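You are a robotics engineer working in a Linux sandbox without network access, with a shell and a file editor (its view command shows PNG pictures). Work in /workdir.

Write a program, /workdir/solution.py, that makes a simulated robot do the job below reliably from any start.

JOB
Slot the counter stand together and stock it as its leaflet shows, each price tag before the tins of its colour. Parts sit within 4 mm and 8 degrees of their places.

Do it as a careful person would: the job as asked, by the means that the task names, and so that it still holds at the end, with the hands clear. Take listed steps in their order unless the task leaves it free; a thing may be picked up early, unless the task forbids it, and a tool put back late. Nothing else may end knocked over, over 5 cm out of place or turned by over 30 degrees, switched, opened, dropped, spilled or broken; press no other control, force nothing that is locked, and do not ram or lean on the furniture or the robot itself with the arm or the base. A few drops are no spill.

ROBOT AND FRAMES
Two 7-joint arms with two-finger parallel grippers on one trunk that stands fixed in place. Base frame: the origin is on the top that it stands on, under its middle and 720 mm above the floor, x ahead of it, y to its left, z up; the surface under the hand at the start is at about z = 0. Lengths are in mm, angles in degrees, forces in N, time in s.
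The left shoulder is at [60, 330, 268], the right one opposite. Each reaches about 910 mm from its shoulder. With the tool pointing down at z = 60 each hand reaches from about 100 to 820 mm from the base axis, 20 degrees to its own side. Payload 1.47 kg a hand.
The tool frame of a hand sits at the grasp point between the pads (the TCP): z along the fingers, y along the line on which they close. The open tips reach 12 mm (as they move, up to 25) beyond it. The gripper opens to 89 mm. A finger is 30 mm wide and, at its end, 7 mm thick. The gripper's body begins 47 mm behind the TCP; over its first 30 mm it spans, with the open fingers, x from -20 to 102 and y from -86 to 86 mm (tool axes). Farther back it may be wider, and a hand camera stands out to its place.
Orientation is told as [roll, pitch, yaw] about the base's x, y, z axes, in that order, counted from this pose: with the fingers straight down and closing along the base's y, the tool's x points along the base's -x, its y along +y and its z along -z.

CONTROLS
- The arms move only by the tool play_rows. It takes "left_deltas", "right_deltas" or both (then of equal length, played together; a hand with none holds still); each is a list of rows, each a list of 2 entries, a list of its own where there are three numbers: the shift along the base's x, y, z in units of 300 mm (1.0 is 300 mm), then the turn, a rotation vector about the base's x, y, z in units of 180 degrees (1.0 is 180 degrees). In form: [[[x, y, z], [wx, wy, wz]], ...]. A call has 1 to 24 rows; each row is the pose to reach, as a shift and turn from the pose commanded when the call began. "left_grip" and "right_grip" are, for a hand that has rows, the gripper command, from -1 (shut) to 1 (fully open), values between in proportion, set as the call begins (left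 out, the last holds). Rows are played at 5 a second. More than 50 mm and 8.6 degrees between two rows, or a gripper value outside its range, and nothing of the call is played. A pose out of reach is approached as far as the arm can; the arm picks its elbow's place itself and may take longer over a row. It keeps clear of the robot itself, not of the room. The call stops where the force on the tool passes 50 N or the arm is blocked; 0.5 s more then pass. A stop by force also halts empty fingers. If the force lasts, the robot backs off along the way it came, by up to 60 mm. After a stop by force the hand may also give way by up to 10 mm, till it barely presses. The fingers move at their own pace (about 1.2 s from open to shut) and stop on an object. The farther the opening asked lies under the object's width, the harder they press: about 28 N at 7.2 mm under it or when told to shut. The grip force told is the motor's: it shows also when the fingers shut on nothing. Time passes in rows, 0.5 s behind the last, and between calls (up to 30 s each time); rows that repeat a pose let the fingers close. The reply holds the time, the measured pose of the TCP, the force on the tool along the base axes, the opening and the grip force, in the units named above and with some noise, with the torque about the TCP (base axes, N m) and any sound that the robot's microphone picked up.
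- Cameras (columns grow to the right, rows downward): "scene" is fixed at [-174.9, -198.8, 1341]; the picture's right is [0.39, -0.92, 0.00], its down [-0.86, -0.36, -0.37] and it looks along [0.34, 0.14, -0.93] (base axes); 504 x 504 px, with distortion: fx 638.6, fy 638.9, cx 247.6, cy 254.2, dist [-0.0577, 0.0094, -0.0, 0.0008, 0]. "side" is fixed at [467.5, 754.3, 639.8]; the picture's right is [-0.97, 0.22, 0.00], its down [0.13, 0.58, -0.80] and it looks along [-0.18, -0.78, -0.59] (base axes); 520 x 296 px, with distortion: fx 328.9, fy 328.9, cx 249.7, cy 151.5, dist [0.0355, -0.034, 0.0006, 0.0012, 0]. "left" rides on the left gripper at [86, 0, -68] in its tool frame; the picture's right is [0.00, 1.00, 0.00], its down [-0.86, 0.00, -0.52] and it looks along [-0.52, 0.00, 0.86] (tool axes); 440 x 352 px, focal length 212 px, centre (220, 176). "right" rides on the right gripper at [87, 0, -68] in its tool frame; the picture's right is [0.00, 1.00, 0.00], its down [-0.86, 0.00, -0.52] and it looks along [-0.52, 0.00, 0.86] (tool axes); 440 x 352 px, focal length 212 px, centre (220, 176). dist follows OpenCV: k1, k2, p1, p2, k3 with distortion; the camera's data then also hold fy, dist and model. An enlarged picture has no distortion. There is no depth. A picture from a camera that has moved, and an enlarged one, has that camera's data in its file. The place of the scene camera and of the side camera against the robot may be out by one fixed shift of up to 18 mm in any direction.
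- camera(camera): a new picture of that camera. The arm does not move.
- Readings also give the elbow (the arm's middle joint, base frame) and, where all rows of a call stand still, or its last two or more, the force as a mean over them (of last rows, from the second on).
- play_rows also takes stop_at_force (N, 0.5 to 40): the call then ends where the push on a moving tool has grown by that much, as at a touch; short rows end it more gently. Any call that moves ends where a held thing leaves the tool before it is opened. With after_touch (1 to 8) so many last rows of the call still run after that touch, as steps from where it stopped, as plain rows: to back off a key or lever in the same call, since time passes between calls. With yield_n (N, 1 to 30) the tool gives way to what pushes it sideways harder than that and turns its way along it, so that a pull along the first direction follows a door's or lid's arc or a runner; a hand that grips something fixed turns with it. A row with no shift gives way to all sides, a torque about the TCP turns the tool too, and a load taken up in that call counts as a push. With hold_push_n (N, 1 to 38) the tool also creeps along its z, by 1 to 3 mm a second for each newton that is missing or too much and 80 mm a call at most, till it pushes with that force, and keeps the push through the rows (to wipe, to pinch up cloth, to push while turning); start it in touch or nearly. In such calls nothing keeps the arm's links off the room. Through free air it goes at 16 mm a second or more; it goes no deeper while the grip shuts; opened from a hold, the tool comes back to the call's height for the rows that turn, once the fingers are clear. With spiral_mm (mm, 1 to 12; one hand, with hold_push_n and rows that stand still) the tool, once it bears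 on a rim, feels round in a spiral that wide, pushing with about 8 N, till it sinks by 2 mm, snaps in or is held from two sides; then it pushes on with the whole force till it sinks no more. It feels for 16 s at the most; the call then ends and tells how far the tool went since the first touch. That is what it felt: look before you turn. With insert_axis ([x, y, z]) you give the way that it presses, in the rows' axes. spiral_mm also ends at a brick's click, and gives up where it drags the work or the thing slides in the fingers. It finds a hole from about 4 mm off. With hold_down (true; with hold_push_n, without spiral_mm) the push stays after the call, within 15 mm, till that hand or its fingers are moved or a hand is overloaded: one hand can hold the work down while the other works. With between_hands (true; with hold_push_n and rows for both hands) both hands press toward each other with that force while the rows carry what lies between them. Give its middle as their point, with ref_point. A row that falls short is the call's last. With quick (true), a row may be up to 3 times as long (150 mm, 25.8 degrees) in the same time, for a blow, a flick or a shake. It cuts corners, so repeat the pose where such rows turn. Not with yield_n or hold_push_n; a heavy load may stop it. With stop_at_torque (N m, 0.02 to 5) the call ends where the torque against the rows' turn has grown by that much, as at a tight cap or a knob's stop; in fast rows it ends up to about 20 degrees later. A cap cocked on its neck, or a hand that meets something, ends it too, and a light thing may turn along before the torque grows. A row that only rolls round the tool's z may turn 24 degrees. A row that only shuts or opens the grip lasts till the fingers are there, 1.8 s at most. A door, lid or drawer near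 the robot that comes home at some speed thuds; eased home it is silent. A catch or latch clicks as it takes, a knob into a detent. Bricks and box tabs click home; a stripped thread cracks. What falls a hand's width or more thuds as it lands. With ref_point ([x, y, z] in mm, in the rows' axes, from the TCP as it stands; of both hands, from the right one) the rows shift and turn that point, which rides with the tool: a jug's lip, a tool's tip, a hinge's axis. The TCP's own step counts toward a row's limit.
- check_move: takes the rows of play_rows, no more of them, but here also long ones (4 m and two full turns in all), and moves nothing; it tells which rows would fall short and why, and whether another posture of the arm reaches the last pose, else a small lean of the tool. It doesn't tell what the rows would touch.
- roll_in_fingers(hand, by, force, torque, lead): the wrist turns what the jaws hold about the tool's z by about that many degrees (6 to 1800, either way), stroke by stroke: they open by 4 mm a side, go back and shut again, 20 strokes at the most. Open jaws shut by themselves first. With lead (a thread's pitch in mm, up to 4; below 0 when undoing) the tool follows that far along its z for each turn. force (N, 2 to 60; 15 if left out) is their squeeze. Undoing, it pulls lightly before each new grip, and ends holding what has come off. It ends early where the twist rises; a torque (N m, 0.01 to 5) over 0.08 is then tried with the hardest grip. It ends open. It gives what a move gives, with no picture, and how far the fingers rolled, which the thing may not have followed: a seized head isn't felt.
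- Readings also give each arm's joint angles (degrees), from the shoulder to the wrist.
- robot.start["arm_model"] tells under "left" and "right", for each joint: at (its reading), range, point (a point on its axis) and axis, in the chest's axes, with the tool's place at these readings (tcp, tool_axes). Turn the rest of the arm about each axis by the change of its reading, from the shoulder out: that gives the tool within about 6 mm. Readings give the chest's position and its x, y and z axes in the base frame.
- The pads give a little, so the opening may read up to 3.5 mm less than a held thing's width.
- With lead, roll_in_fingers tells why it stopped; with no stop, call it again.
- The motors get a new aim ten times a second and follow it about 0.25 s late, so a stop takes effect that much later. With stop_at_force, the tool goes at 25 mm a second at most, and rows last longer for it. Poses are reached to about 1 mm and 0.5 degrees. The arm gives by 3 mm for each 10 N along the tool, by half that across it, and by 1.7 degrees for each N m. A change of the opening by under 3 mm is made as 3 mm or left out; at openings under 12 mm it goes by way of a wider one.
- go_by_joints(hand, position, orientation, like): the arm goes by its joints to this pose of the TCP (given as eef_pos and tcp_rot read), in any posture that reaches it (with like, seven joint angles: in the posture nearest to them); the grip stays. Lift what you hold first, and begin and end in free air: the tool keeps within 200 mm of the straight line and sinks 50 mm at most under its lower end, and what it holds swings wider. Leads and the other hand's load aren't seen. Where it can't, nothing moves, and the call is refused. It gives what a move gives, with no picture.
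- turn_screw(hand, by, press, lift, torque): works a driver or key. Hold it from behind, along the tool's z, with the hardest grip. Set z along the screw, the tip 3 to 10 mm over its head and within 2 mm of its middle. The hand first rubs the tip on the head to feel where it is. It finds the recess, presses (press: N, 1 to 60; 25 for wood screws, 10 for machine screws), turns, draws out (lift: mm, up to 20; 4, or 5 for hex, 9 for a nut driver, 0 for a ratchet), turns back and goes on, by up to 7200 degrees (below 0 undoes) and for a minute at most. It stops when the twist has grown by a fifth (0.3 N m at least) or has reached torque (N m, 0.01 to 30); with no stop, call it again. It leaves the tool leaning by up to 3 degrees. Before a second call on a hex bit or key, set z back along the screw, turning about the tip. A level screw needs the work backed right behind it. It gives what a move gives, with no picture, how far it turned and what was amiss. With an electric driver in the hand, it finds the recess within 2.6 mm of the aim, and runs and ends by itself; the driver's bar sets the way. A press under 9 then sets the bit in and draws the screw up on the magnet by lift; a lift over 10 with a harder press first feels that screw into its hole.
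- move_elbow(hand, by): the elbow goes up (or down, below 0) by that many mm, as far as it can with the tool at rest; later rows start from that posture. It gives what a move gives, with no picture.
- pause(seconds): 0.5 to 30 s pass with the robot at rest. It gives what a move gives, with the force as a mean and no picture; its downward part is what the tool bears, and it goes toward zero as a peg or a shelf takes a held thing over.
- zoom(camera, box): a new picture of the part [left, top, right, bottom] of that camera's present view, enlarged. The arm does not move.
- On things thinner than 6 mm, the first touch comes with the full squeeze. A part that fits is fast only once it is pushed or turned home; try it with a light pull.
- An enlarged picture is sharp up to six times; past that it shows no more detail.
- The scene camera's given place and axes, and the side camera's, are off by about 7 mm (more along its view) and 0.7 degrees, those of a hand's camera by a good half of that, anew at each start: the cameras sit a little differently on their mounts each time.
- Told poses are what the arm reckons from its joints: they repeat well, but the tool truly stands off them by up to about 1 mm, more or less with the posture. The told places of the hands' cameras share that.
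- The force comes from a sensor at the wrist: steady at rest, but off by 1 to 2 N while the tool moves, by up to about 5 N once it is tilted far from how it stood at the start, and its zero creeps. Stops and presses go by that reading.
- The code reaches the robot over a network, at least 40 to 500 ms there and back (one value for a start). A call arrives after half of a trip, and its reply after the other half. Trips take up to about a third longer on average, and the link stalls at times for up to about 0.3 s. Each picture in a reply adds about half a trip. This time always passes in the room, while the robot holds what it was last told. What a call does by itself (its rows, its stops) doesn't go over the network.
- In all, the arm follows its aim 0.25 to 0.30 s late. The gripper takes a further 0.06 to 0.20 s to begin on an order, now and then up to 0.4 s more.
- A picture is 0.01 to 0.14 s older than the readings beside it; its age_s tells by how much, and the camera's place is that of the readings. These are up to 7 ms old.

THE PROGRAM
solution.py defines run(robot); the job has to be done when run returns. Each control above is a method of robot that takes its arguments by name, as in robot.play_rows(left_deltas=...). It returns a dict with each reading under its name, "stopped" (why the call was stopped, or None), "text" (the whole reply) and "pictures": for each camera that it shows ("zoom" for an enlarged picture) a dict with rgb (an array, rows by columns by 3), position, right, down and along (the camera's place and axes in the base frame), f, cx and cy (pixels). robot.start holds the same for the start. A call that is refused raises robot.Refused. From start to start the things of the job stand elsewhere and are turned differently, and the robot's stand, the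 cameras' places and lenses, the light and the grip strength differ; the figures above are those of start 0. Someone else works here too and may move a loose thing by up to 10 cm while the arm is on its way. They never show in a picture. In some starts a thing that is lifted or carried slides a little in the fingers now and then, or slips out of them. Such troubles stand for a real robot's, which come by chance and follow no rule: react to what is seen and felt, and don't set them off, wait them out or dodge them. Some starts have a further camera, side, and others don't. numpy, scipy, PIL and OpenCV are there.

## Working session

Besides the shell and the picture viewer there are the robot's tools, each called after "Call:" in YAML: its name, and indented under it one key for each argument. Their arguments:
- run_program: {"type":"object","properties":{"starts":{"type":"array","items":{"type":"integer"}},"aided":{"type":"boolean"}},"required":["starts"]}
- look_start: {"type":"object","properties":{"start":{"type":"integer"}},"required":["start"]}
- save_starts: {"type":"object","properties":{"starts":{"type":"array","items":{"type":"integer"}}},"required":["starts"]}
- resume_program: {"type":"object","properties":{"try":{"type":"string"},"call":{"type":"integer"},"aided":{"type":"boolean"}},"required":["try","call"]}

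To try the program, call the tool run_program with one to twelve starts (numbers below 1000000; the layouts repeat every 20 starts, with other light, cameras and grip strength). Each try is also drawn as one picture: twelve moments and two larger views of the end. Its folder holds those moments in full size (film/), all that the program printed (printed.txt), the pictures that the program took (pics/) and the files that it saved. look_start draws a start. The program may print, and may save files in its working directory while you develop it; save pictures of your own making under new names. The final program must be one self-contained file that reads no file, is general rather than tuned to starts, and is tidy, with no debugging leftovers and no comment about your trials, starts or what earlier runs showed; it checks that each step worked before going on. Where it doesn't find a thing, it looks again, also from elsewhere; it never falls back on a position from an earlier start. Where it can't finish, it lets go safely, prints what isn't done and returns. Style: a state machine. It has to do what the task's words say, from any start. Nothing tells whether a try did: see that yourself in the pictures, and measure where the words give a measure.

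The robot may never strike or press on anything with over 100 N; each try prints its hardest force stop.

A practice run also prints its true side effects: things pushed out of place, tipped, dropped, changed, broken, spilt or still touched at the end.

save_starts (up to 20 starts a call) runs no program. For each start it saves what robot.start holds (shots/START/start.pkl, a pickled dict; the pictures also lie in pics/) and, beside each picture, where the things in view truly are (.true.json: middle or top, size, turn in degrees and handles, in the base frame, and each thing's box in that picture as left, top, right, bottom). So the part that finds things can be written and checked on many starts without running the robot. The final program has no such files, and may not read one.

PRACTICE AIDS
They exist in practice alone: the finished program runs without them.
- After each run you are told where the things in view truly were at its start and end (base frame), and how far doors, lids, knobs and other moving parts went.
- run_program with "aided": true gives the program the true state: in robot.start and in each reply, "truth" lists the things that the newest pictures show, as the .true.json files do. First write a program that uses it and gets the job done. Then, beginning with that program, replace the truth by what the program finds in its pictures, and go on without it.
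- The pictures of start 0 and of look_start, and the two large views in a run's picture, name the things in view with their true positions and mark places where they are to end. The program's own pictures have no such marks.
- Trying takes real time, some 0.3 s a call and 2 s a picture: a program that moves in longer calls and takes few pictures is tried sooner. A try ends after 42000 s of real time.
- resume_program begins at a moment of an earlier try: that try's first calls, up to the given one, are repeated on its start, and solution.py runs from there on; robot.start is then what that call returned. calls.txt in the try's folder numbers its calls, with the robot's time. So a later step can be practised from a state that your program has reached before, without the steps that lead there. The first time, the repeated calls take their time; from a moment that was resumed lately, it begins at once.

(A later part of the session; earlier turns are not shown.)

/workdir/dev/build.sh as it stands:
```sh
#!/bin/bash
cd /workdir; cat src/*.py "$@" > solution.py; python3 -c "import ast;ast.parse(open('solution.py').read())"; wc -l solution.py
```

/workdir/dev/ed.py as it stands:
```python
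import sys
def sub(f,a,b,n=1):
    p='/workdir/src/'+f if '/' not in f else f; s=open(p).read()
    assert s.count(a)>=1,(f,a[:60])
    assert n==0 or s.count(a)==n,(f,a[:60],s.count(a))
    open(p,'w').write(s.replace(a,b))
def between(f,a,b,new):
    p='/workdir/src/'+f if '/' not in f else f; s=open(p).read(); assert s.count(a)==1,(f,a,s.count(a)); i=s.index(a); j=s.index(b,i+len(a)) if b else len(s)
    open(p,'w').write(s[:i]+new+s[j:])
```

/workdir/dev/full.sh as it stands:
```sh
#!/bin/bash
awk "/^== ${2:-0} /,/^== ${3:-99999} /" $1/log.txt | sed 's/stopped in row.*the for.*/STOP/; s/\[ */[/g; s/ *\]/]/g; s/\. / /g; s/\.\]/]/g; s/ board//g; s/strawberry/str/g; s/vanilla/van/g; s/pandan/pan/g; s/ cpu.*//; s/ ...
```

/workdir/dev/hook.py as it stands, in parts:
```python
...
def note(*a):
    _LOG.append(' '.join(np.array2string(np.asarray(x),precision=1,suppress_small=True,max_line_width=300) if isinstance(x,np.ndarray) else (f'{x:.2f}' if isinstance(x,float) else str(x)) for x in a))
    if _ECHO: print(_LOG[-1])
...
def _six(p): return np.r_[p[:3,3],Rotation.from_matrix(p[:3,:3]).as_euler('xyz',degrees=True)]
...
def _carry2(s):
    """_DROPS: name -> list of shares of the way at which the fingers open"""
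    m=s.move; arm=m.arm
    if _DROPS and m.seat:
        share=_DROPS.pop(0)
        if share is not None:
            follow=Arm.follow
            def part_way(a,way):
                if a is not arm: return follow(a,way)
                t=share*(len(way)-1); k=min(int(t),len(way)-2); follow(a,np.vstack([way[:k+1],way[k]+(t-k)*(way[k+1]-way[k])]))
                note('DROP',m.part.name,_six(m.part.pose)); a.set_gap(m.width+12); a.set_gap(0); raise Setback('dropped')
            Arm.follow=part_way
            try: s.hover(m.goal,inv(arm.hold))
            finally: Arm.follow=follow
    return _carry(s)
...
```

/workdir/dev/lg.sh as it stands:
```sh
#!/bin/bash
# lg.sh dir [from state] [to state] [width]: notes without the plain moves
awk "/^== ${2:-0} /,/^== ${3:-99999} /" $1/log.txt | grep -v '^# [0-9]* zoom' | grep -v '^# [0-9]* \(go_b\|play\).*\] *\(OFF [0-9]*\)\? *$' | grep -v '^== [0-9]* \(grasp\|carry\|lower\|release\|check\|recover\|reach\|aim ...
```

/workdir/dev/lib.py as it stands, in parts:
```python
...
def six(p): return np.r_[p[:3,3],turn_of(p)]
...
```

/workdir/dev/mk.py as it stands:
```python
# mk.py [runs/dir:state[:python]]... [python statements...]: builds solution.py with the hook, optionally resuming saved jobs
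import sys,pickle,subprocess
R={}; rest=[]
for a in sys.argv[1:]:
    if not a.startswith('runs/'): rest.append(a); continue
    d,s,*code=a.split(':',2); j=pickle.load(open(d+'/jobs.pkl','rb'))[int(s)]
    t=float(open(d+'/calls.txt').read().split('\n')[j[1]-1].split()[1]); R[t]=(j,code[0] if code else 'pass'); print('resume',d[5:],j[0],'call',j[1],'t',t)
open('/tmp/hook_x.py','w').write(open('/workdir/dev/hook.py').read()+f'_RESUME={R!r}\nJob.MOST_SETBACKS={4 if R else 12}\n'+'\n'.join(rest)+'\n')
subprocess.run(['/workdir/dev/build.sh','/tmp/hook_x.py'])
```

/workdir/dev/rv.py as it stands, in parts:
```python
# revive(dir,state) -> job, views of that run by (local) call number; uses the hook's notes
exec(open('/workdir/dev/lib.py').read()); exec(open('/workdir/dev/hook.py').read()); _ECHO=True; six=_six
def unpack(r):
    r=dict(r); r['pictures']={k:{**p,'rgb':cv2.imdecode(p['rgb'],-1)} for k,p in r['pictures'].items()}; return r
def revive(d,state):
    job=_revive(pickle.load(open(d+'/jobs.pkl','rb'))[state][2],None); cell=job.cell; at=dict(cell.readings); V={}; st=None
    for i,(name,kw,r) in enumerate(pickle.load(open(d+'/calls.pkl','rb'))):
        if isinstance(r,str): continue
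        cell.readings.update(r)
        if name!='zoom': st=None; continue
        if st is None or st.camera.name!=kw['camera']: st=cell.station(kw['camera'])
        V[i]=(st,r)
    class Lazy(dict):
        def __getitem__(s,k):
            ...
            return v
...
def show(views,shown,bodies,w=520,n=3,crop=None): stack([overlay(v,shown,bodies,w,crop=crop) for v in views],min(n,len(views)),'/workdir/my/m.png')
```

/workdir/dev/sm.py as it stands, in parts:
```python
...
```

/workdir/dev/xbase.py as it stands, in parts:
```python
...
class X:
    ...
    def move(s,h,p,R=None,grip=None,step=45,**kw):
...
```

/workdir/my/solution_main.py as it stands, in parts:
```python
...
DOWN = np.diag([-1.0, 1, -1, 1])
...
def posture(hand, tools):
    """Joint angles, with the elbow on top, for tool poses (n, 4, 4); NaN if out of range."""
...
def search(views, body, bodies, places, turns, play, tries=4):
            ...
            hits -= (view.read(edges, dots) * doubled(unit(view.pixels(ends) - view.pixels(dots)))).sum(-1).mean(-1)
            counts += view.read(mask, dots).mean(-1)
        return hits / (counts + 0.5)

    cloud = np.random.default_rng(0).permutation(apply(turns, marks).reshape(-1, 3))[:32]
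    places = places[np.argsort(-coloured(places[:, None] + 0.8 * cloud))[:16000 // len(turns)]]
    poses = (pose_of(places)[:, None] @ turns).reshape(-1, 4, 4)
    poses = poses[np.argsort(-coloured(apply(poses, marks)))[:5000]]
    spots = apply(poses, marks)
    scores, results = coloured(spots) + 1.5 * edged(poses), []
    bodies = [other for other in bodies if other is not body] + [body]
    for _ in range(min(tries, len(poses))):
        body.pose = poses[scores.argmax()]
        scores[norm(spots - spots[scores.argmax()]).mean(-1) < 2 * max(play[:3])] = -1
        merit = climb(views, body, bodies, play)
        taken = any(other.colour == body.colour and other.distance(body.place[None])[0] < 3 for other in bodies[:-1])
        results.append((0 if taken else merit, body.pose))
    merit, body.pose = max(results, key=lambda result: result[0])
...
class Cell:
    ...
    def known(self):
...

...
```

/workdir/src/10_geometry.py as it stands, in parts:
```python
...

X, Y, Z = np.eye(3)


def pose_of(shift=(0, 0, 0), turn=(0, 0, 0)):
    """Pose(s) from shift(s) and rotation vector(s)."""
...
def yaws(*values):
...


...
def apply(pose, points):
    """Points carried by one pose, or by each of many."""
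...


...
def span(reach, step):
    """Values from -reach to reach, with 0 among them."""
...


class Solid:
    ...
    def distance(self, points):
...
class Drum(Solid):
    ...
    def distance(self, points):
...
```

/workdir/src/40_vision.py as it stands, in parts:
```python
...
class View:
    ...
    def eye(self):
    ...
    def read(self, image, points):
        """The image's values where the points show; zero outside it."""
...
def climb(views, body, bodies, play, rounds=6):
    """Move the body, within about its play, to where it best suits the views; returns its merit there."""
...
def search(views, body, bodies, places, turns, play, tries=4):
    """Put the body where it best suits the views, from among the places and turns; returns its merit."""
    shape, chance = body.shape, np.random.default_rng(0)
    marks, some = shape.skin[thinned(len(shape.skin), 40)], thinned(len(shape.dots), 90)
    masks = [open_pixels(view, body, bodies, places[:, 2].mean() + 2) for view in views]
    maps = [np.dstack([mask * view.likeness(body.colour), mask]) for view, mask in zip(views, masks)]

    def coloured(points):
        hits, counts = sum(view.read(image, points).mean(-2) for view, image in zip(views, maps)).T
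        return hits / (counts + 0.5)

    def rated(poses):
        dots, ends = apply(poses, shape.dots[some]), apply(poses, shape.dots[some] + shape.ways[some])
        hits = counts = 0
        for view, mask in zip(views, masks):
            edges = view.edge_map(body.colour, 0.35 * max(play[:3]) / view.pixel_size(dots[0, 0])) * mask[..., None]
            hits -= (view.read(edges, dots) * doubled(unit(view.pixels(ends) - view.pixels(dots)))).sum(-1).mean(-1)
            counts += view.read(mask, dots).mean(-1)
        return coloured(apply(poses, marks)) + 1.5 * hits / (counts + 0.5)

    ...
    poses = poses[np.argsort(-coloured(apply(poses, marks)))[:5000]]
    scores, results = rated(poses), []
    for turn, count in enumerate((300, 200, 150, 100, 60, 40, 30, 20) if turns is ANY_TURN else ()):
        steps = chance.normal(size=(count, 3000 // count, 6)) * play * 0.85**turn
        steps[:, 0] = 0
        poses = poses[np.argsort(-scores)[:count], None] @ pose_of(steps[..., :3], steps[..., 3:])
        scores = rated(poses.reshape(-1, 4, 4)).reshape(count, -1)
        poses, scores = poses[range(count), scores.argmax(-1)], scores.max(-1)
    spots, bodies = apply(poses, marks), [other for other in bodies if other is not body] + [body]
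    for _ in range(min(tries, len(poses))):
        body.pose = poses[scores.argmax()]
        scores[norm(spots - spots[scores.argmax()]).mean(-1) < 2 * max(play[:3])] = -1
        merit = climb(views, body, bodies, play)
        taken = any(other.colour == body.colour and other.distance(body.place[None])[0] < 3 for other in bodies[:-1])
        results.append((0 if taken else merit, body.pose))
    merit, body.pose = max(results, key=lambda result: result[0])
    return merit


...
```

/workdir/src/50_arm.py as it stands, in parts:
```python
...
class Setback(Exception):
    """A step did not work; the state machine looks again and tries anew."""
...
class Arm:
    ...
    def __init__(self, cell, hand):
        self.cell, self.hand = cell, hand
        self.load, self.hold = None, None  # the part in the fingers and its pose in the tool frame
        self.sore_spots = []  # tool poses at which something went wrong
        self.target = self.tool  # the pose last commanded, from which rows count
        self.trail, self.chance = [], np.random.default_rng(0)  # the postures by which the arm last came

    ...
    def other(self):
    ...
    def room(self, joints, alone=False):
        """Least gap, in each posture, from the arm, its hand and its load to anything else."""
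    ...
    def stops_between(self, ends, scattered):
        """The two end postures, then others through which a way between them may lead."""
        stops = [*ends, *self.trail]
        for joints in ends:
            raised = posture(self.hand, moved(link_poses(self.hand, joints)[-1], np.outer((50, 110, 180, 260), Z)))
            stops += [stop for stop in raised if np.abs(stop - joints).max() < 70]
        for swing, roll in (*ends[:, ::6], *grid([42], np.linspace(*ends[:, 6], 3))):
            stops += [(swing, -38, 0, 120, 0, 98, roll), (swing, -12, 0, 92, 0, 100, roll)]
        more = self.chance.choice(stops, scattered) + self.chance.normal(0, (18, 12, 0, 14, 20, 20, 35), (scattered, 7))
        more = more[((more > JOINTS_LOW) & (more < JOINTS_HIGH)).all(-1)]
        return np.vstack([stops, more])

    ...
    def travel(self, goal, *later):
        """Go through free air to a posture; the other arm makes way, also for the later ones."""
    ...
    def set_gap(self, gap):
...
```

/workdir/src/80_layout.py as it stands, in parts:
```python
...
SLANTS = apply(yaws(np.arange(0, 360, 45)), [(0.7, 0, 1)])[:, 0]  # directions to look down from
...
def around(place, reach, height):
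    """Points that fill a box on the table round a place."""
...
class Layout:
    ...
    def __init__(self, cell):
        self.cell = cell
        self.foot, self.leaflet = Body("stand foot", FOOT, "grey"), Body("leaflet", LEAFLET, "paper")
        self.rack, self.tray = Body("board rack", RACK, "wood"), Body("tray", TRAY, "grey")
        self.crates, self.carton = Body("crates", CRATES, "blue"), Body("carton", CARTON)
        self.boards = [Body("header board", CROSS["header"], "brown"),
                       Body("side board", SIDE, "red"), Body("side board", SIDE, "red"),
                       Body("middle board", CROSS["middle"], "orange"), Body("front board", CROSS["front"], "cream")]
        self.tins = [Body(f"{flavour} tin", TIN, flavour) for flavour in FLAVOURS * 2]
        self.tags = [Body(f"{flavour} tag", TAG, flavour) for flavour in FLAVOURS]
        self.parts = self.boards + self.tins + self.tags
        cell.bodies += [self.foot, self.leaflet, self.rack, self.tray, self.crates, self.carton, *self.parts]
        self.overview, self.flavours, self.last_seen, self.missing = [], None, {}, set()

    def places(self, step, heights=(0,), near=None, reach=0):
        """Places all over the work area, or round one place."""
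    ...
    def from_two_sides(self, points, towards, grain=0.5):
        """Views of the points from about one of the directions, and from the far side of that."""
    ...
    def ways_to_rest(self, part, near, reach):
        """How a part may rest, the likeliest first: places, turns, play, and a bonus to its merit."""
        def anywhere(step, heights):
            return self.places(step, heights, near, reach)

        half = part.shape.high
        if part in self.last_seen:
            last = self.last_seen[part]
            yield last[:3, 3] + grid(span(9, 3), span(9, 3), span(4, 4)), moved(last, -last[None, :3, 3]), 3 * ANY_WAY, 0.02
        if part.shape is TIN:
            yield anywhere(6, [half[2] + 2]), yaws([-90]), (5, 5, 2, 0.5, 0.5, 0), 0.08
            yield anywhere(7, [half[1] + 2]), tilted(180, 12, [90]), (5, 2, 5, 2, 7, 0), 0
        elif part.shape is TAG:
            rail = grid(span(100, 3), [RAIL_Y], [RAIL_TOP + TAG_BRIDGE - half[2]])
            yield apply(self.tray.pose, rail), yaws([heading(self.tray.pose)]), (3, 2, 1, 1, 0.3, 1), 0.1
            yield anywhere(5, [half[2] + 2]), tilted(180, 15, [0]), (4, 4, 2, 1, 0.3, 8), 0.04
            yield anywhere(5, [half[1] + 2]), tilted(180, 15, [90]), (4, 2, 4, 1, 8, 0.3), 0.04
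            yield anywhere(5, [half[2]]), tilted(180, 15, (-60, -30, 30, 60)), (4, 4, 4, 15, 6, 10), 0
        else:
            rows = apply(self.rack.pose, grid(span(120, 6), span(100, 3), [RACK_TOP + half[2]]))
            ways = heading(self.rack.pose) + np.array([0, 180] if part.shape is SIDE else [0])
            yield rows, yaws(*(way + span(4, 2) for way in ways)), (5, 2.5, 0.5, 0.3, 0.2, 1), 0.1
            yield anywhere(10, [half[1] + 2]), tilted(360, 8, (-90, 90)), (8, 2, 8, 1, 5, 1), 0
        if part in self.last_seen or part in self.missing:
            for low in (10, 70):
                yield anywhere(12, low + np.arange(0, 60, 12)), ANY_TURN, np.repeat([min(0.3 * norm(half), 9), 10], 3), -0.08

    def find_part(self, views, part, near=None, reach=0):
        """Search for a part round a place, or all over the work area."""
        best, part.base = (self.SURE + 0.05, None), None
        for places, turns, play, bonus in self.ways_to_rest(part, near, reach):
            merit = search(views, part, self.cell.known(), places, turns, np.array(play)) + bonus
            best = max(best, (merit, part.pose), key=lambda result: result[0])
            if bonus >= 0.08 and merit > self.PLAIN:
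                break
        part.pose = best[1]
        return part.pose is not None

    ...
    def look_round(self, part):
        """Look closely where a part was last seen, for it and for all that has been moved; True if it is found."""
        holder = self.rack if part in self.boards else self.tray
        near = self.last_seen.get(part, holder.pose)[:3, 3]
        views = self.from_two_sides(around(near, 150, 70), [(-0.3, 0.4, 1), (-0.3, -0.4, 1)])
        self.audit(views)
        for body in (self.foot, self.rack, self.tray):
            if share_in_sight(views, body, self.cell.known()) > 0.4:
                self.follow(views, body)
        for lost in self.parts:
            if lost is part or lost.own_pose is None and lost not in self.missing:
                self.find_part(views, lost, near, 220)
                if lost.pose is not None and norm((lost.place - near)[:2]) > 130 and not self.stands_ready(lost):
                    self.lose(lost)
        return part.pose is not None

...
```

```bash
cd /workdir && dev/full.sh runs/025_start20 3 99 150 | grep -v zoom; dev/lg.sh runs/024_start20 3 4;  dev/lg.sh runs/026_start20 3 4
```

```text
== 3 choose t 411.00 
# 17 go_b r t 422.50 [218.6 -168.2 545.4] [-0.4 36.2 -121.2] F [0.1 -0.5 0.6] gap 0.00 [23 -60 0 118 20 91 -30] 
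# 22 go_b l t 429.70 [183.9 666.1 494.7] [-5.8 -0.1 23.3] F [0.4 -0.7 -0.8] gap 12.80 [-69 -10 -3 82 4 112 133] 
# 23 go_b l t 432.30 [449.9 439.8 396.9] [-12.1 -1.7 -32.9] F [0.1 -0.3 -0.4] gap 12.80 [-21 -5 0 94 9 100 127] 
# 24 go_b l t 434.80 [395.2 70.8 290.8] [-17.8 -4.6 -86.3] F [-0.2 -0.1 -0.9] gap 12.80 [5 -1 25 107 14 87 120] OFF 25 
 follow stand foot 0.45 [0.5 -0.7 0 0 0 -0.2] [61 70 111]
search stand foot 8 merit 0.45 [315.9 -1.8 0 0 0 -87.9] [61.2 70.5 111.9]
 follow rack 0.54 [-0.7 0.3 0 0 0 0.1] [94 83 65]
search rack 8 merit 0.52 [318 287 0 0 0 -89.1] [83.1 83.2 65.5]
search middle 8 merit 0.10 [328.7 -4.9 327.2 3.9 0.1 -86.1] [32.5 11.2 55.8]
search middle 8 merit 0.23 [322.9 160.9 31.2 0.3 -0.1 -87.5] [52.3 21 54.6]
search middle 8 merit 0.04 [326.7 149.3 5.1 90.2 0.1 2.2] [58.1 1.5 39.8]
search middle 8 merit 0.52 [336.3 49.2 -4.1 104.7 80.8 17.2] [74.8 70.4 65.2]
search middle 8 merit 0.53 [322.3 -5.7 68.2 -1 46.1 82.6] [68.1 72.3 88.1]
MOVE middle left cost 84 [322.3 -5.7 68.2 -1 46.1 82.6] -> middle grip [-72.5 0 19 0 -30 0]
== 4 reach t 434.80 middle
# 29 go_b l t 468.50 [361.7 9.7 278.5] [8.8 -7.6 177.8] F [-0.2 -0.1 -1.1] gap 12.80 [23 -8 17 117 14 71 33] OFF 4 
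# 30 go_b l t 471.10 [315.3 -41.3 278.3] [-0.9 16 83.2] F [0 0.1 -0.8] gap 12.80 [47 -14 4 127 14 56 -53] 
 confirm middle 0.31 [0.3 -0.6 1.4 -1.2 -0.2 1.7] [45 60 45]
== 5 grasp t 471.10 middle
# 33 play l t 473.80 [319.3 -41.2 179.3] [-0.5 15.8 85] F [0.1 0.1 -0.9] gap 12.80 [47 -7 4 137 18 39 -56] 
# 34 play l t 476.80 [319.7 -41 133.3] [-0.4 15.8 85] F [-0.1 -0.3 -0.6] gap 12.80 [48 -2 5 140 20 32 -59] 
# 35 play l t 478.20 [319.1 -40.7 134.5] [0 15.9 86.7] F [-2.2 -0.5 -0.9] gap 7.20 [48 -2 5 140 20 32 -57] 
# 36 play l t 480.20 [319.6 -41.9 164.5] [-0.5 15.8 85.2] F [0.5 -0.7 -0.9] gap 4.80 [47 -5 5 138 18 37 -57] 
# 37 play l t 482.40 [319.5 -41.3 279.6] [-0.4 15.9 85.3] F [0.1 -0.5 -1] gap 4.80 [49 -14 1 126 13 56 -51] 
== 6 carry t 482.40 middle
# 38 go_b l t 486.50 [313 70.4 272.9] [0.4 -29.8 -88.2] F [0.7 0 -0.8] gap 4.80 [32 -37 2 150 32 54 109] 
# 39 go_b l t 487.70 [313.7 68.3 166] [0.1 -30.5 -88.1] F [-0.5 -4.7 4.3] gap 4.80 [37 -26 1 160 44 34 95] 
== 7 aim t 487.70 middle
 follow stand foot 0.46 [-3.9 2.6 0 0 0 -1.4] [66 85 28]
search stand foot 1 merit 0.51 [320.2 2 0 0 0 -91.4] [74.1 84.2 29.5]
# 41 play l t 491.50 [313 69.6 163.8] [-0.2 -30.2 -88.3] F [0.2 -0.1 -1] gap 5.20 [37 -26 1 160 44 35 94] STOP
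!! SETBACK the left hand met something
== 8 recover t 491.50 middle
# 42 play l t 493.50 [312.6 70.7 224.1] [-0.2 -29.9 -88.7] F [0.7 -0.3 -1.1] gap 4.80 [32 -34 2 155 36 46 103] 
== 9 carry t 493.50 middle
# 43 go_b l t 494.60 [322.2 71 165.8] [0.3 -30.6 -91.1] F [-0.3 -4.9 4.6] gap 4.80 [36 -24 0 158 44 37 90] 
== 10 aim t 494.60 middle
# 45 play l t 496.30 [323.1 70.9 164] [0.6 -30.7 -91.3] F [0.6 -0.1 -1.1] gap 4.80 [36 -24 0 158 45 36 89] STOP
!! SETBACK the left hand met something
== 11 give_up t 496.30 middle
# 46 go_b l t 497.90 [323.3 71.1 213.2] [0.6 -30.7 -91.3] F [0.4 -0.1 -1.4] gap 4.80 [32 -30 1 154 38 45 97] 
# 47 go_b l t 499.30 [323 71.3 422.7] [0.6 -30.8 -91.4] F [0.3 0.1 -0.9] gap 4.80 [27 -34 1 124 28 76 113] 
# 48 go_b l t 501.40 [407.7 361.1 110.6] [0.7 -29.9 -89.6] F [1.9 -3.7 12.2] gap 5.20 [-19 -4 -2 145 35 56 46] 
# 49 play l t 502.50 [407.5 361.4 110.1] [0.7 -29.9 -89.6] F [0.3 0 -1] gap 4.80 [-19 -4 -2 145 35 56 46] STOP
# 50 play l t 503.50 [407.6 361.3 110.2] [0.7 -29.9 -89.6] F [0.3 0 -0.8] gap 12.80 [-19 -4 -2 145 35 56 46] 
# 51 play l t 505.30 [407 361.3 155.8] [0.7 -29.9 -89.6] F [0.3 -0.2 -0.9] gap 12.80 [-19 -10 -2 142 32 62 51] 
# 52 play l t 506.60 [406.6 361.1 176.6] [0.7 -29.9 -89.6] F [0.4 -0.1 -1] gap 12.80 [-20 -12 -2 141 30 66 53] 
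# 53 go_b l t 508.40 [194 424.2 503.3] [0.2 0 -92.4] F [0.4 0.2 -0.8] gap 12.80 [-35 -45 0 105 0 120 53] 
# 54 go_b r t 509.80 [255.7 -304.4 515.5] [-0.1 17.7 -152] F [0.1 -0.2 0.4] gap 0.00 [-5 -52 0 112 10 105 -29] 
# 55 go_b r t 511.20 [193.9 -424.4 503.6] [-0.3 0.1 175] F [-0.3 -0.3 0.5] gap 0.00 [-34 -45 -1 105 0 120 -29] 
== 3 choose t 228.40 
 follow stand foot 0.64 [0.5 -0.5 0 0 0 0.1] [85 93 133]
search stand foot 8 merit 0.63 [316.9 -1.3 0 0 0 -87.7] [85.5 93.6 133.1]
 follow rack 0.69 [-0.2 0 0 0 0 0.1] [88 86 118]
search rack 8 merit 0.69 [317.7 286.3 0 0 0 -89.1] [89.1 86.4 118.2]
search side 8 merit 0.07 [264.2 137.9 336.3 1.1 2.6 -47.5] [28.6 21.8 3.1]
search side 8 merit 0.13 [214.8 151.8 64.6 0.2 0 -93] [17.8 62.7 124.7]
search side 8 merit 0.51 [165.1 128.5 2.1 89.7 -0.2 -65.7] [60.6 89.7 101.3]
search side 8 merit 0.72 [164.9 127.1 8.8 106.8 -6.9 -66.9] [95.5 96.8 145.3]
search side 8 merit 0.35 [198.7 139.9 37.9 -17.5 1.1 -78.3] [28.3 98 147.3]
MOVE header left cost 91 [405.8 287.7 85.3 0 0 -89.1] -> [404 395.7 85.5 0 0 -89.1] grip [0 0 64.6 0 0 0]
== 3 choose t 817.20 
 follow stand foot 0.50 [-1.2 0.1 0 0 0 0] [69 78 88]
search stand foot 8 merit 0.51 [316.9 -1.1 0 0 0 -87.7] [66.3 80.3 91.2]
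 follow rack 0.67 [-1.3 -1 0 0 0 0] [81 95 52]
search rack 8 merit 0.64 [316.4 287.7 0 0 0 -89.1] [74.4 95.6 52.4]
search str tin 8 merit 0.12 [366.4 60.5 93.1 -2.8 1.5 -85.8] [19.1 23.8 146.9]
search str tin 8 merit 0.15 [544.2 35.1 49.6 0 -0.6 -90] [42.9 24.3 87.5]
search str tin 8 merit 0.22 [337.5 -62.6 24.1 90.4 0 -2.5] [50 25.7 54.2]
search str tin 8 merit 0.43 [576.4 44.3 33 128 32.3 -67.6] [96.2 66 27.1]
search str tin 8 merit 0.13 [555.3 33.1 58.3 29.3 35.4 33.4] [42.7 19.5 85.4]
search pan tin 8 merit 0.12 [263.3 -30.3 304 -15.5 4 -94.9] [63.4 5.8 42.7]
search pan tin 8 merit 0.46 [287 -75 50.4 -0.3 0.4 -90] [60.2 64.4 117.7]
search pan tin 8 merit 0.27 [310.3 -63.3 23.4 90.2 0 96.9] [42.9 64.9 72.9]
search pan tin 8 merit 0.73 [286.3 -69 61.3 -9.4 8.3 -127.7] [99.1 76.6 110.4]
search pan tin 8 merit 0.74 [286.4 -69.7 61.5 179.8 -11.7 102.3] [97.1 78 109.4]
search str tin 8 merit 0.56 [578.7 44.6 28.3 126 30.5 -69.3] [93.8 83.9 16.7]
search str tin 8 merit 0.17 [582.2 76.8 47.6 0.3 -0.3 -90] [44.2 24.2 44.8]
search str tin 8 merit 0.19 [554.9 26 24 89 0 -1.1] [85.7 21.9 51]
search str tin 8 merit 0.47 [575.2 43 5.5 66.7 14.1 -90.2] [86 67.3 52.1]
search str tin 8 merit 0.54 [347.5 68.3 52.9 68.5 -27.6 7.9] [87.5 88.6 16.7]
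search pan tin 8 merit 0.00 [277.4 -78.7 57.5 179.8 -11.7 102.3] [0 0 0]
search pan tin 8 merit 0.14 [583.5 57.3 50.2 -0.6 -0.1 -90] [51.8 12.1 58.3]
search pan tin 8 merit 0.11 [571.9 -0.9 24.9 89.9 0 76] [32.9 19.9 76]
search pan tin 8 merit 0.29 [575.2 14.3 9.3 -60.2 -8.2 93.6] [67 27.5 91.7]
search pan tin 8 merit 0.09 [492.1 2.9 53 -61.6 2.2 101] [26.3 10.6 245.8]
 follow stand foot 0.48 [0 -0.6 0 0 0 -0.1] [69 75 79]
search stand foot 8 merit 0.49 [316.3 -1.1 0 0 0 -87.8] [70.6 76.6 79.5]
 follow tray 0.59 [1.3 -0.4 0 0 0 -0.1] [90 79 84]
search tray 8 merit 0.60 [291.2 -279 0 0 0 -90.7] [82.6 77.7 82.6]
search pan tin 8 merit 0.55 [287.3 -69.1 62.2 178.6 -11.4 102] [75.1 80.8 205.2]
search pan tin 8 merit 0.38 [287.2 -77.6 56.6 -0.1 0.3 -90] [47.8 79.1 209.4]
search pan tin 8 merit 0.31 [308.7 -78.7 27.3 90.7 0 78.9] [48.1 79.4 84.4]
search pan tin 8 merit 0.46 [291.7 -65.7 64.9 -174.1 18.2 -89.2] [53.5 85.8 235.4]
search pan tin 8 merit 0.55 [287.8 -68.7 62.2 178 -11.7 101.8] [78.4 81.9 207.3]
MOVE str tin right cost 61 [358.3 -350.3 51.5 0 -0.2 -90] -> str tin grip [0.5 -1.6 48.5 0 -9 108]
```

View /workdir/runs/025_start20/film.png

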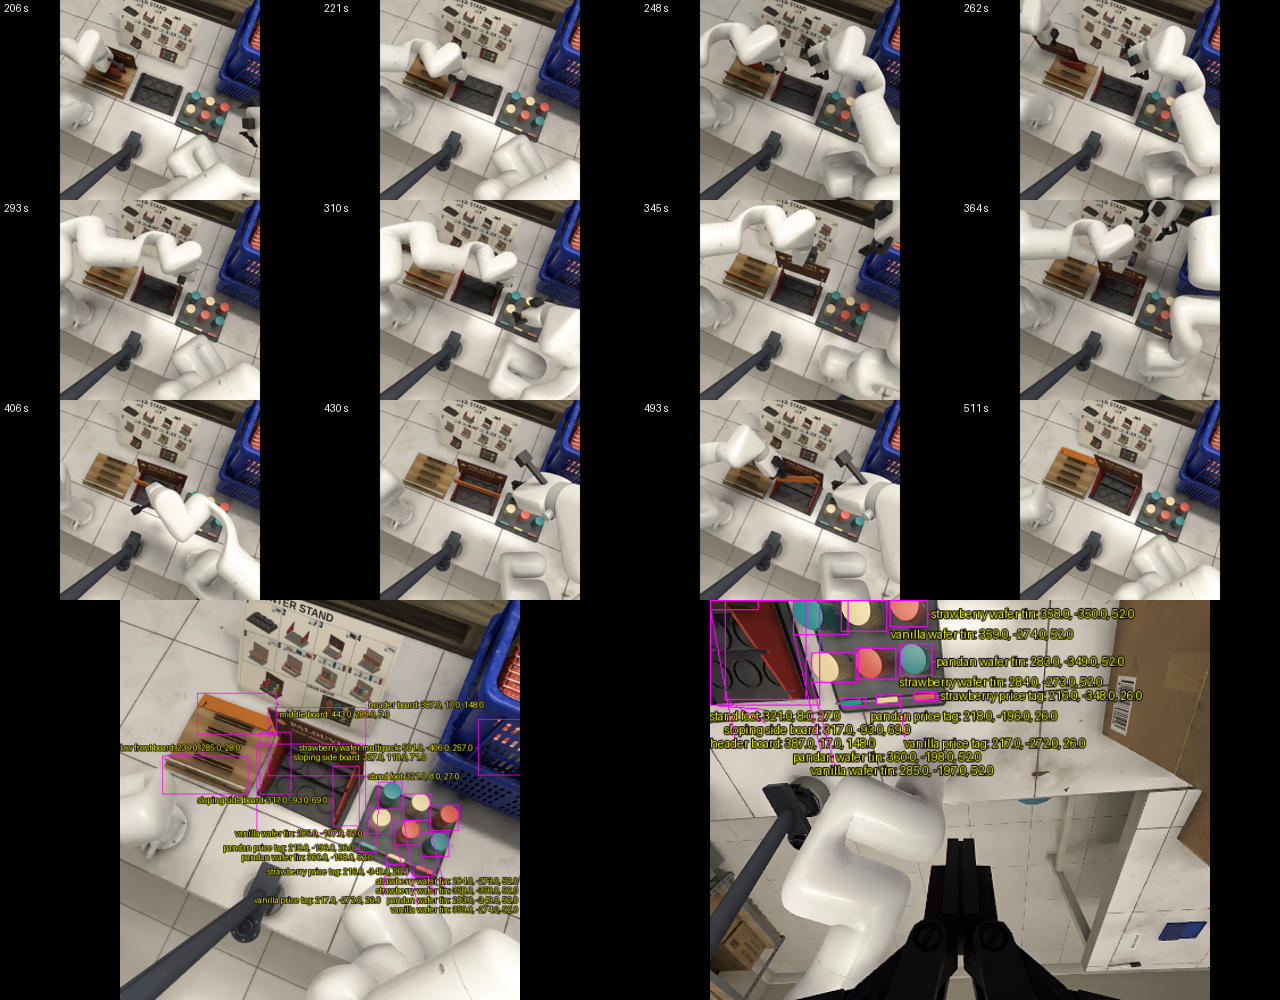

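```bash
cd /workdir && cat > /tmp/e.py <<'E'
exec(open('dev/ed.py').read())
v='40_vision.py'; l='80_layout.py'
sub(v,'''    def rated(poses):
''','''    def buried(poses):
        points = apply(poses, marks)
        return (np.min([points[..., 2], *(other.distance(points, 0) for other in others)], 0) < -5).mean(-1)

    def rated(poses):
''')
sub(v,'''    shape, chance = body.shape, np.random.default_rng(0)
''','''    shape, chance, others = body.shape, np.random.default_rng(0), [other for other in bodies if other is not body]
''')
sub(v,"return coloured(apply(poses, marks)) + 1.5 * hits / (counts + 0.5)","return coloured(apply(poses, marks)) + 1.5 * hits / (counts + 0.5) - 3 * buried(poses)")
sub(v,"    spots, bodies = apply(poses, marks), [other for other in bodies if other is not body] + [body]\n","    spots = apply(poses, marks)\n")
sub(v,"merit = climb(views, body, bodies, play)\n        taken","merit = climb(views, body, [*others, body], play) - 2 * buried(body.pose)\n        taken")
sub(v,"for other in bodies[:-1])","for other in others)")
E
python3 /tmp/e.py
cat > /tmp/t1.py <<'E'
exec(open('dev/rv.py').read())
import re
def zooms(d,state):
    t=open(d+'/log.txt').read(); t=t[t.index(f'== {state} '):]; t=t[:t.index(f'== {state+1} ')]
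    return [int(x) for x in re.findall(r'# (\d+) zoom',t)]
for d,s in [(a.split(':')[0],int(a.split(':')[1])) for a in sys.argv[1:]]:
    job,cell,lay,V=revive(d,s); views=[V[i] for i in zooms(d,s)[:8]]
    for part in [p for p in lay.parts if p.own_pose is None]:
        lay.find_part(views,part,lay.last_seen[part][:3,3],220)
show(views,[part],cell.known(),300,4)
E
python3 /tmp/t1.py runs/026_start20:3 runs/025_start20:3 | tr -s ' ' | cut -c7-
```

```text
 strawberry tin 8 merit 0.11 [366.5 60.3 91.7 -3.2 -0.8 -86.8] [ 19.3 22.9 145.8] cpu 3.35
 strawberry tin 8 merit 0.07 [502.7 55.9 51.9 0.4 -0.1 -90. ] [ 25.8 12.7 230.2] cpu 4.41
 strawberry tin 8 merit 0.08 [262.8 70.2 26.7 88.4 -0.1 91.1] [ 28.1 13.3 144.8] cpu 4.86
 strawberry tin 8 merit 0.13 [524.8 58.3 102.6 126.5 -3.7 -95. ] [ 50.3 15.7 176. ] cpu 14.12
 strawberry tin 8 merit 0.13 [ 364.8 -8. 102.2 -19.7 -11.3 -127.9] [ 38.7 16.1 188.5] cpu 14.46
 pandan tin 8 merit 0.12 [263.3 -30.3 304. -15.5 4. -94.9] [63.4 5.8 42.7] cpu 2.18
 pandan tin 8 merit 0.53 [287.7 -76.9 55.5 -0.2 0. -90. ] [ 84.8 60.8 116.7] cpu 4.15
 middle board 8 merit 0.10 [328.7 -4.9 327.2 3.9 0.1 -86.1] [32.5 11.2 55.8] cpu 2.63
 middle board 8 merit 0.19 [222.7 351.8 31.5 0. 0.1 -89.3] [96.5 18.5 17.7] cpu 3.80
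 middle board 8 merit 0.04 [324.6 149. 3. -90.3 -0.3 2.3] [47.4 1.2 43.5] cpu 5.60
 middle board 8 merit 0.70 [317.5 -0.9 96.2 3.4 0.3 92.3] [ 94. 81.9 125.2] cpu 15.47
 middle board 8 merit 0.70 [317.5 -0.9 96.2 3.4 0.3 92.3] [ 93.8 81.9 125.2] cpu 14.81
```

View /workdir/my/m.png

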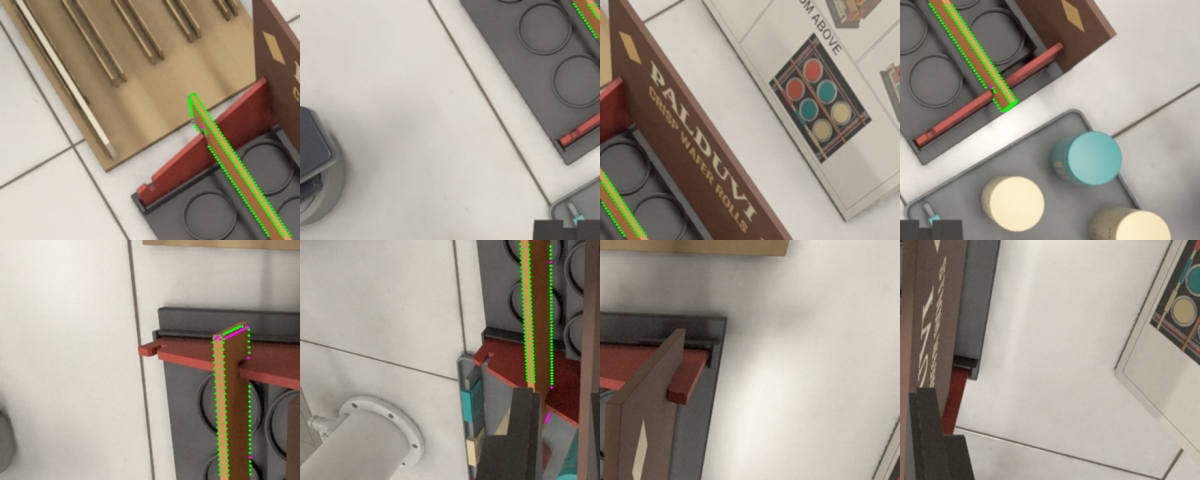

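```bash
cd /workdir && cat > /tmp/e.py <<'E'
exec(open('dev/ed.py').read())
v='40_vision.py'; l='80_layout.py'
sub(l,"10], 3), -0.08","10], 3), -0.04")
sub(l,"            if bonus >= 0.08 and merit > self.PLAIN:\n","            if bonus >= 0.08 and merit > self.PLAIN + 0.2 * (part in self.last_seen):\n")
sub(l,"views = self.from_two_sides(around(near, 150, 70), [(-0.3, 0.4, 1), (-0.3, -0.4, 1)])","views = self.from_two_sides(around(near, 150, 70), next(self.slants) + 0.4 * Z)")
sub(l,"self.missing = [], None, {}, set()\n","self.missing = [], None, {}, set()\n        self.slants = itertools.cycle(SLANTS[[(3, 7), (1, 5), (2, 6), (0, 4)], :])  # so that no look is like the last\n")
sub('/workdir/dev/hook.py',"        if share is not None:\n","""        if isinstance(share,tuple):
            tools=pose_of(share[:3])@yaws(share[3]+span(180,10)[np.argsort(np.abs(span(180,10)))])@pose_of(turn=share[4:7])@DOWN; J=posture(arm.hand,tools); J=J[~np.isnan(J[:,0])]
            arm.travel(J[arm.room(J,True)>15][0]); note('DROP',m.part.name,_six(m.part.pose)); arm.set_gap(m.width+20); arm.set_gap(0); raise Setback('dropped')
        if share is not None:
""")
E
python3 /tmp/e.py;  R=runs/021_start23; python3 dev/mk.py "$R:99:_DROPS=[(170,-130,120,0,0,60,0)];_MORE=4" ; python3 - <<'E'
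exec(open('/workdir/dev/rv.py').read())
job,cell,lay,V=revive('runs/021_start23',99)
for b in (lay.foot,lay.rack,lay.tray,lay.leaflet,lay.crates): print(b.name,six(b.pose).round())
print(job.move.arm.hand)
E
```

```text
2519 solution.py
resume 021_start23 carry call 415 t 797.2
stand foot [297. -32.  -1.   0.   0.  13.]
board rack [315. 240.  -0.  -0.  -0. -90.]
tray [ 294. -330.   -1.   -1.   -0.  -90.]
leaflet [489. 172.   0.   0.   0. -89.]
crates [ 425. -295.    0.    0.    0.  -90.]
left
```

```bash
cd /workdir && R=runs/021_start23; python3 dev/mk.py "$R:99:_DROPS=[(400,470,110,0,0,-60,0)];_MORE=4" "runs/021_start20:55:_DROPS=[0.3]" "runs/021_start20:64:_DROPS=[0.6]" "runs/021_start20:31:_DROPS=[0.35]" "runs/021_start20:40:_DROPS=[(330,480,150,0,35,0,0)]"
```

```text
2519 solution.py
resume 021_start23 carry call 415 t 797.2
resume 021_start20 carry call 247 t 466.7
resume 021_start20 carry call 279 t 520.8
resume 021_start20 carry call 169 t 331.4
resume 021_start20 carry call 202 t 390.9
```

Call:
resume_program:
  try: "021_start23"
  call: 415

```text
start 23: the program ran to its end; ended at 836 s after 23 calls; force stops 0; side effects: none; picture: runs/027_start23/film.png
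truly, at the start (base frame, mm): stand foot middle [295.0, -32.0, 27.0], turned 13.0 degrees; sloping side board middle [315.0, 240.0, 65.0], turned -90.0 degrees; sloping side board middle [359.0, 240.0, 65.0], turned -90.0 degrees; low front board middle [227.0, 240.0, 28.0], turned -90.0 degrees; middle board middle [271.0, 240.0, 32.0], turned -90.0 degrees; header board middle [403.0, 240.0, 86.0], turned -90.0 degrees; strawberry price tag middle [220.0, -406.0, 26.0], turned -90.0 degrees; strawberry wafer tin middle [287.0, -330.0, 52.0], turned -90.0 degrees; strawberry wafer tin middle [362.0, -406.0, 52.0], turned -90.0 degrees; pandan price tag middle [220.0, -254.0, 26.0], turned -90.0 degrees; pandan wafer tin middle [287.0, -406.0, 52.0], turned -90.0 degrees; pandan wafer tin middle [362.0, -254.0, 52.0], turned -90.0 degrees; vanilla price tag middle [295.0, -188.0, 5.0], turned -178.0 degrees; vanilla wafer tin middle [287.0, -254.0, 52.0], turned -90.0 degrees; vanilla wafer tin middle [362.0, -330.0, 52.0], turned -90.0 degrees; counter stand leaflet middle [583.0, 174.0, 133.0], turned -89.0 degrees
truly, at the end (base frame, mm): stand foot middle [295.0, -32.0, 27.0], turned 13.0 degrees; sloping side board middle [194.0, -55.0, 69.0], turned 103.0 degrees; sloping side board middle [399.0, -9.0, 69.0], turned 103.0 degrees; low front board middle [311.0, -96.0, 48.0], turned 13.0 degrees; middle board middle [297.0, -32.0, 74.0], turned 13.0 degrees; header board middle [282.0, 33.0, 138.0], turned 13.0 degrees; strawberry price tag middle [251.0, -110.0, 60.0], turned 13.0 degrees; strawberry wafer tin middle [399.0, 496.0, 22.0], turned -122.0 degrees; strawberry wafer tin middle [362.0, -406.0, 52.0], turned -90.0 degrees; pandan price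 tag middle [311.0, -96.0, 60.0], turned -167.0 degrees; pandan wafer tin middle [287.0, -406.0, 52.0], turned -90.0 degrees; pandan wafer tin middle [362.0, -254.0, 52.0], turned -90.0 degrees; vanilla price tag middle [373.0, -82.0, 60.0], turned -168.0 degrees; vanilla wafer tin middle [287.0, -254.0, 52.0], turned -90.0 degrees; vanilla wafer tin middle [362.0, -330.0, 52.0], turned -90.0 degrees; counter stand leaflet middle [583.0, 174.0, 133.0], turned -89.0 degrees
truly, parts that move: cardboard liner flap turns from 0 (shut) to 93 (open) degrees: 93 at the start, 93 to 93 on the way, 93 at the end
Setback: dropped.
Setback: the strawberry tin slipped out of the fingers.
hoose(s)
  File "solution.py", line 2434, in g
    try: r=f(s)
           ~^^^
  File "solution.py", line 2110, in choose
    self.layout.update(seat.name)
    ~~~~~~~~~~~~~~~~~~^^^^^^^^^^^
  File "solution.py", line 1854, in update
    self.seek(part)
    ~~~~~~~~~^^^^^^
  File "solution.py", line 1809, in seek
    if self.look_round(part) or self.last_seen.get(part) is not last and self.look_round(part):
       ~~~~~~~~~~~~~~~^^^^^^
  File "solution.py", line 1792, in look_round
    views = self.from_two_sides(around(near, 150, 70), next(self.slants) + 0.4 * Z)
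                                                            ^^^^^^^^^^^
AttributeError: 'Layout' object has no attribute 'slants'
```

Call:
resume_program:
  try: "021_start20"
  call: 202

```text
start 20: the program ran to its end; ended at 391 s after 0 calls; force stops 0; side effects: stand riser is still touched; picture: runs/028_start20/film.png
truly, at the start (base frame, mm): stand foot middle [317.0, -1.0, 27.0], turned -88.0 degrees; sloping side board middle [318.0, 286.0, 65.0], turned -89.0 degrees; sloping side board middle [362.0, 287.0, 65.0], turned -89.0 degrees; low front board middle [230.0, 285.0, 28.0], turned -89.0 degrees; middle board middle [274.0, 286.0, 32.0], turned -89.0 degrees; header board middle [406.0, 288.0, 86.0], turned -89.0 degrees; strawberry price tag middle [216.0, -348.0, 26.0], turned -91.0 degrees; strawberry wafer tin middle [284.0, -273.0, 52.0], turned -91.0 degrees; strawberry wafer tin middle [358.0, -350.0, 52.0], turned -91.0 degrees; pandan price tag middle [218.0, -196.0, 26.0], turned -91.0 degrees; pandan wafer tin middle [283.0, -349.0, 52.0], turned -91.0 degrees; pandan wafer tin middle [360.0, -198.0, 52.0], turned -91.0 degrees; vanilla price tag middle [217.0, -272.0, 26.0], turned -91.0 degrees; vanilla wafer tin middle [285.0, -197.0, 52.0], turned -91.0 degrees; vanilla wafer tin middle [359.0, -274.0, 52.0], turned -91.0 degrees; strawberry wafer multipack middle [501.0, -406.0, 257.0], turned 87.0 degrees
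truly, at the end (base frame, mm): stand foot middle [317.0, -1.0, 27.0], turned -88.0 degrees; sloping side board middle [313.0, 104.0, 69.0], turned 2.0 degrees; sloping side board middle [321.0, -106.0, 69.0], turned 2.0 degrees; low front board middle [230.0, 285.0, 28.0], turned -89.0 degrees; middle board middle [273.0, 286.0, 87.0], turned -89.0 degrees; header board middle [383.0, 1.0, 138.0], turned -88.0 degrees; strawberry price tag middle [216.0, -348.0, 26.0], turned -91.0 degrees; strawberry wafer tin middle [284.0, -273.0, 52.0], turned -91.0 degrees; strawberry wafer tin middle [358.0, -350.0, 52.0], turned -91.0 degrees; pandan price tag middle [218.0, -196.0, 26.0], turned -91.0 degrees; pandan wafer tin middle [283.0, -349.0, 52.0], turned -91.0 degrees; pandan wafer tin middle [360.0, -198.0, 52.0], turned -91.0 degrees; vanilla wafer tin middle [285.0, -197.0, 52.0], turned -91.0 degrees; vanilla wafer tin middle [359.0, -274.0, 52.0], turned -91.0 degrees; board rack middle [318.0, 286.0, 13.0], turned -89.0 degrees; counter stand leaflet middle [614.0, 124.0, 133.0], turned -90.0 degrees
Traceback (most recent call last):
  File "solution.py", line 2510, in run
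    job.setbacks=0; job.run(State(j[0]))
                    ~~~~~~~^^^^^^^^^^^^^
  File "solution.py", line 2072, in run
    state = getattr(self, state.value)()
  File "solution.py", line 2487, in _carry2
    arm.travel(J[arm.room(J,True)>15][0]); note('DROP',m.part.name,_six(m.part.pose)); arm.set_gap(m.width+20); arm.set_gap(0); raise Setback('dropped')
               ~~~~~~~~~~~~~~~~~~~~~~^^^
IndexError: index 0 is out of bounds for axis 0 with size 0
```

```bash
cd /workdir; python3 dev/sm.py runs/02[78]*
```

```text
-- runs/027_start23
 DROP !0 the strawberry tin slipped out of the fingers INSPECT2 s1.4 s1.4 s1.0 s0.7 s0.9 s1.4 s1.3 s2.2
-- runs/028_start20
```

```bash
cd /workdir && cat > /tmp/e.py <<'E'
exec(open('dev/ed.py').read())
v='40_vision.py'; l='80_layout.py'
sub(l,"next(self.slants) + 0.4 * Z)","CHANCE.permutation(SLANTS)[:3] + 0.4 * Z)")
sub(l,"        self.slants = itertools.cycle(SLANTS[[(3, 7), (1, 5), (2, 6), (0, 4)], :])  # so that no look is like the last\n","")
sub('10_geometry.py',"X, Y, Z = np.eye(3)\n","X, Y, Z = np.eye(3)\nCHANCE = np.random.default_rng(0)\n")
sub('50_arm.py',"self.trail, self.chance = [], np.random.default_rng(0)  #","self.trail = []  #")
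sub('50_arm.py',"self.chance.","CHANCE.",2)
E
python3 /tmp/e.py; python3 - <<'E'
exec(open('/workdir/dev/rv.py').read())
job,cell,lay,V=revive('runs/021_start20',40); arm=job.move.arm
for share in ((330,500,150,0,35,0,0),(330,520,170,0,-35,0,0),(330,540,170,0,35,0,0),(300,560,170,0,35,0,0)):
    ys=share[3]+span(180,10)[np.argsort(np.abs(span(180,10)))]
    tools=pose_of(share[:3])@yaws(ys)@pose_of(turn=share[4:7])@DOWN; J=posture(arm.hand,tools); ok=~np.isnan(J[:,0]); print(ys[ok][:4],arm.room(J[ok],True)[:4])
E
```

```text
[] []
[] []
[] []
[] []
```

```bash
cd /workdir && sed -n 1,75p src/30_kinematics.py
```

```text
# -------------------------------------------------------------- kinematics

HANDS = ("left", "right")
SENSE = {"left": -1, "right": 1}
DOWN = np.diag([-1.0, 1, -1, 1])
UPPER_ARM, FOREARM, WRIST = (52.5, 0, 293), (-77.5, 0, 342.5), (-76, 0, 247)
JOINTS_LOW = np.array([-150, -100, -1, 35, -110, 18, -160])
JOINTS_HIGH = np.array([150, 100, 1, 174, 110, 150, 160])
FULL_GAP, SELF_MARGIN = 89.0, 10.0

# Balls (x, y, z, radius) that enclose the left arm's links; the right arm is its mirror image.
LINK_BALLS = {
    0: [(0, 0, -262, 66), (0, 0, -205, 52), (0, 0, -155, 52), (0, 0, -105, 58), (0, -45, -65, 58),
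        (0, 0, 0, 60)],
    1: [(0, -72, 0, 62), (0, -68, 60, 52), (0, -55, 110, 54), (0, 0, 115, 58), (0, 0, 165, 54)],
    2: [(0, 0, 210, 54), (25, 0, 250, 56), (52, 0, 293, 58)],
    3: [(0, 65, 0, 56), (-35, 65, 35, 54), (-70, 50, 70, 52), (-77, 0, 75, 54), (-77, 0, 120, 48),
        (-77, 0, 165, 48)],
    4: [(0, 0, -135, 48), (0, 0, -105, 48), (0, 55, -75, 36), (0, 70, -40, 38), (0, 58, 0, 46)],
    5: [(0, 10, 0, 46), (0, -20, 0, 46), (-40, 0, -10, 50), (-76, 0, -35, 48), (-76, 0, 5, 46),
        (-76, 0, 42, 46), (-76, 0, 82, 52)],
}


def shoulder(hand):
    return np.array([60, -330 * SENSE[hand], 268.0])


def link_poses(hand, joints):
    """Poses of the seven links for joint angles (..., 7); the last is the tool's."""
    joints = np.asarray(joints, float)
    origins = {0: shoulder(hand), 3: UPPER_ARM, 4: FOREARM, 6: WRIST}
    pose, poses = np.eye(4), []
    for index in range(7):
        axis = Y if index % 2 else SENSE[hand] * Z
        turn = joints[..., index, None] + (180 if index == 6 else 0)
        pose = pose @ pose_of(origins.get(index, (0, 0, 0)), turn * axis)
        poses.append(pose)
    return poses


def arm_balls(hand, joints):
    poses = link_poses(hand, joints)
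    middles = [apply(poses[link], np.array(balls)[:, :3] * [1, -SENSE[hand], 1])
               for link, balls in LINK_BALLS.items()]
    return np.concatenate(middles, -2), np.vstack(list(LINK_BALLS.values()))[:, 3]


def posture(hand, tools):
    """Joint angles, with the elbow on top, for tool poses (n, 4, 4); NaN if out of range."""
    along = tools[:, :3, 2]
    hub = tools[:, :3, 3] - WRIST[2] * along - shoulder(hand)
    upper, fore = norm(UPPER_ARM), norm(FOREARM)
    upper_crook, fore_crook = (np.arctan2(link[0], link[2]) for link in (UPPER_ARM, FOREARM))
    forward = unit(hub * [1, 1, 0])
    out = np.zeros_like(hub)
    for _ in range(25):
        out = unit(out + unit(forward - along * np.sum(forward * along, -1, keepdims=True)))
        wrist = hub + WRIST[0] * out
        reach = norm(wrist)
        swing = np.arctan2(wrist[:, 1], wrist[:, 0])
        rise = np.arccos(np.clip((upper**2 + reach**2 - fore**2) / (2 * upper * reach), -1, 1))
        fold = np.arccos(np.clip((reach**2 - upper**2 - fore**2) / (2 * upper * fore), -1, 1))
        lean = np.arccos(wrist[:, 2] / reach) - rise - upper_crook
        bend = fold + upper_crook - fore_crook
        axes = Rotation.from_euler("ZY", np.column_stack([swing, lean + bend])).as_matrix()
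        forward = axes[:, :, 2]
    hand_axes = np.swapaxes(axes, 1, 2) @ tools[:, :3, :3]
    twist = np.arctan2(hand_axes[:, 1, 2], hand_axes[:, 0, 2])
    nod = np.arccos(np.clip(hand_axes[:, 2, 2], -1, 1))
    roll = np.arctan2(-hand_axes[:, 2, 1], hand_axes[:, 2, 0])
    sense = SENSE[hand]
    joints = np.degrees(np.column_stack(
        [sense * swing, lean, 0 * lean, bend, sense * twist, nod, sense * roll]))
    good = ((joints >= JOINTS_LOW) & (joints <= JOINTS_HIGH)).all(-1)
```

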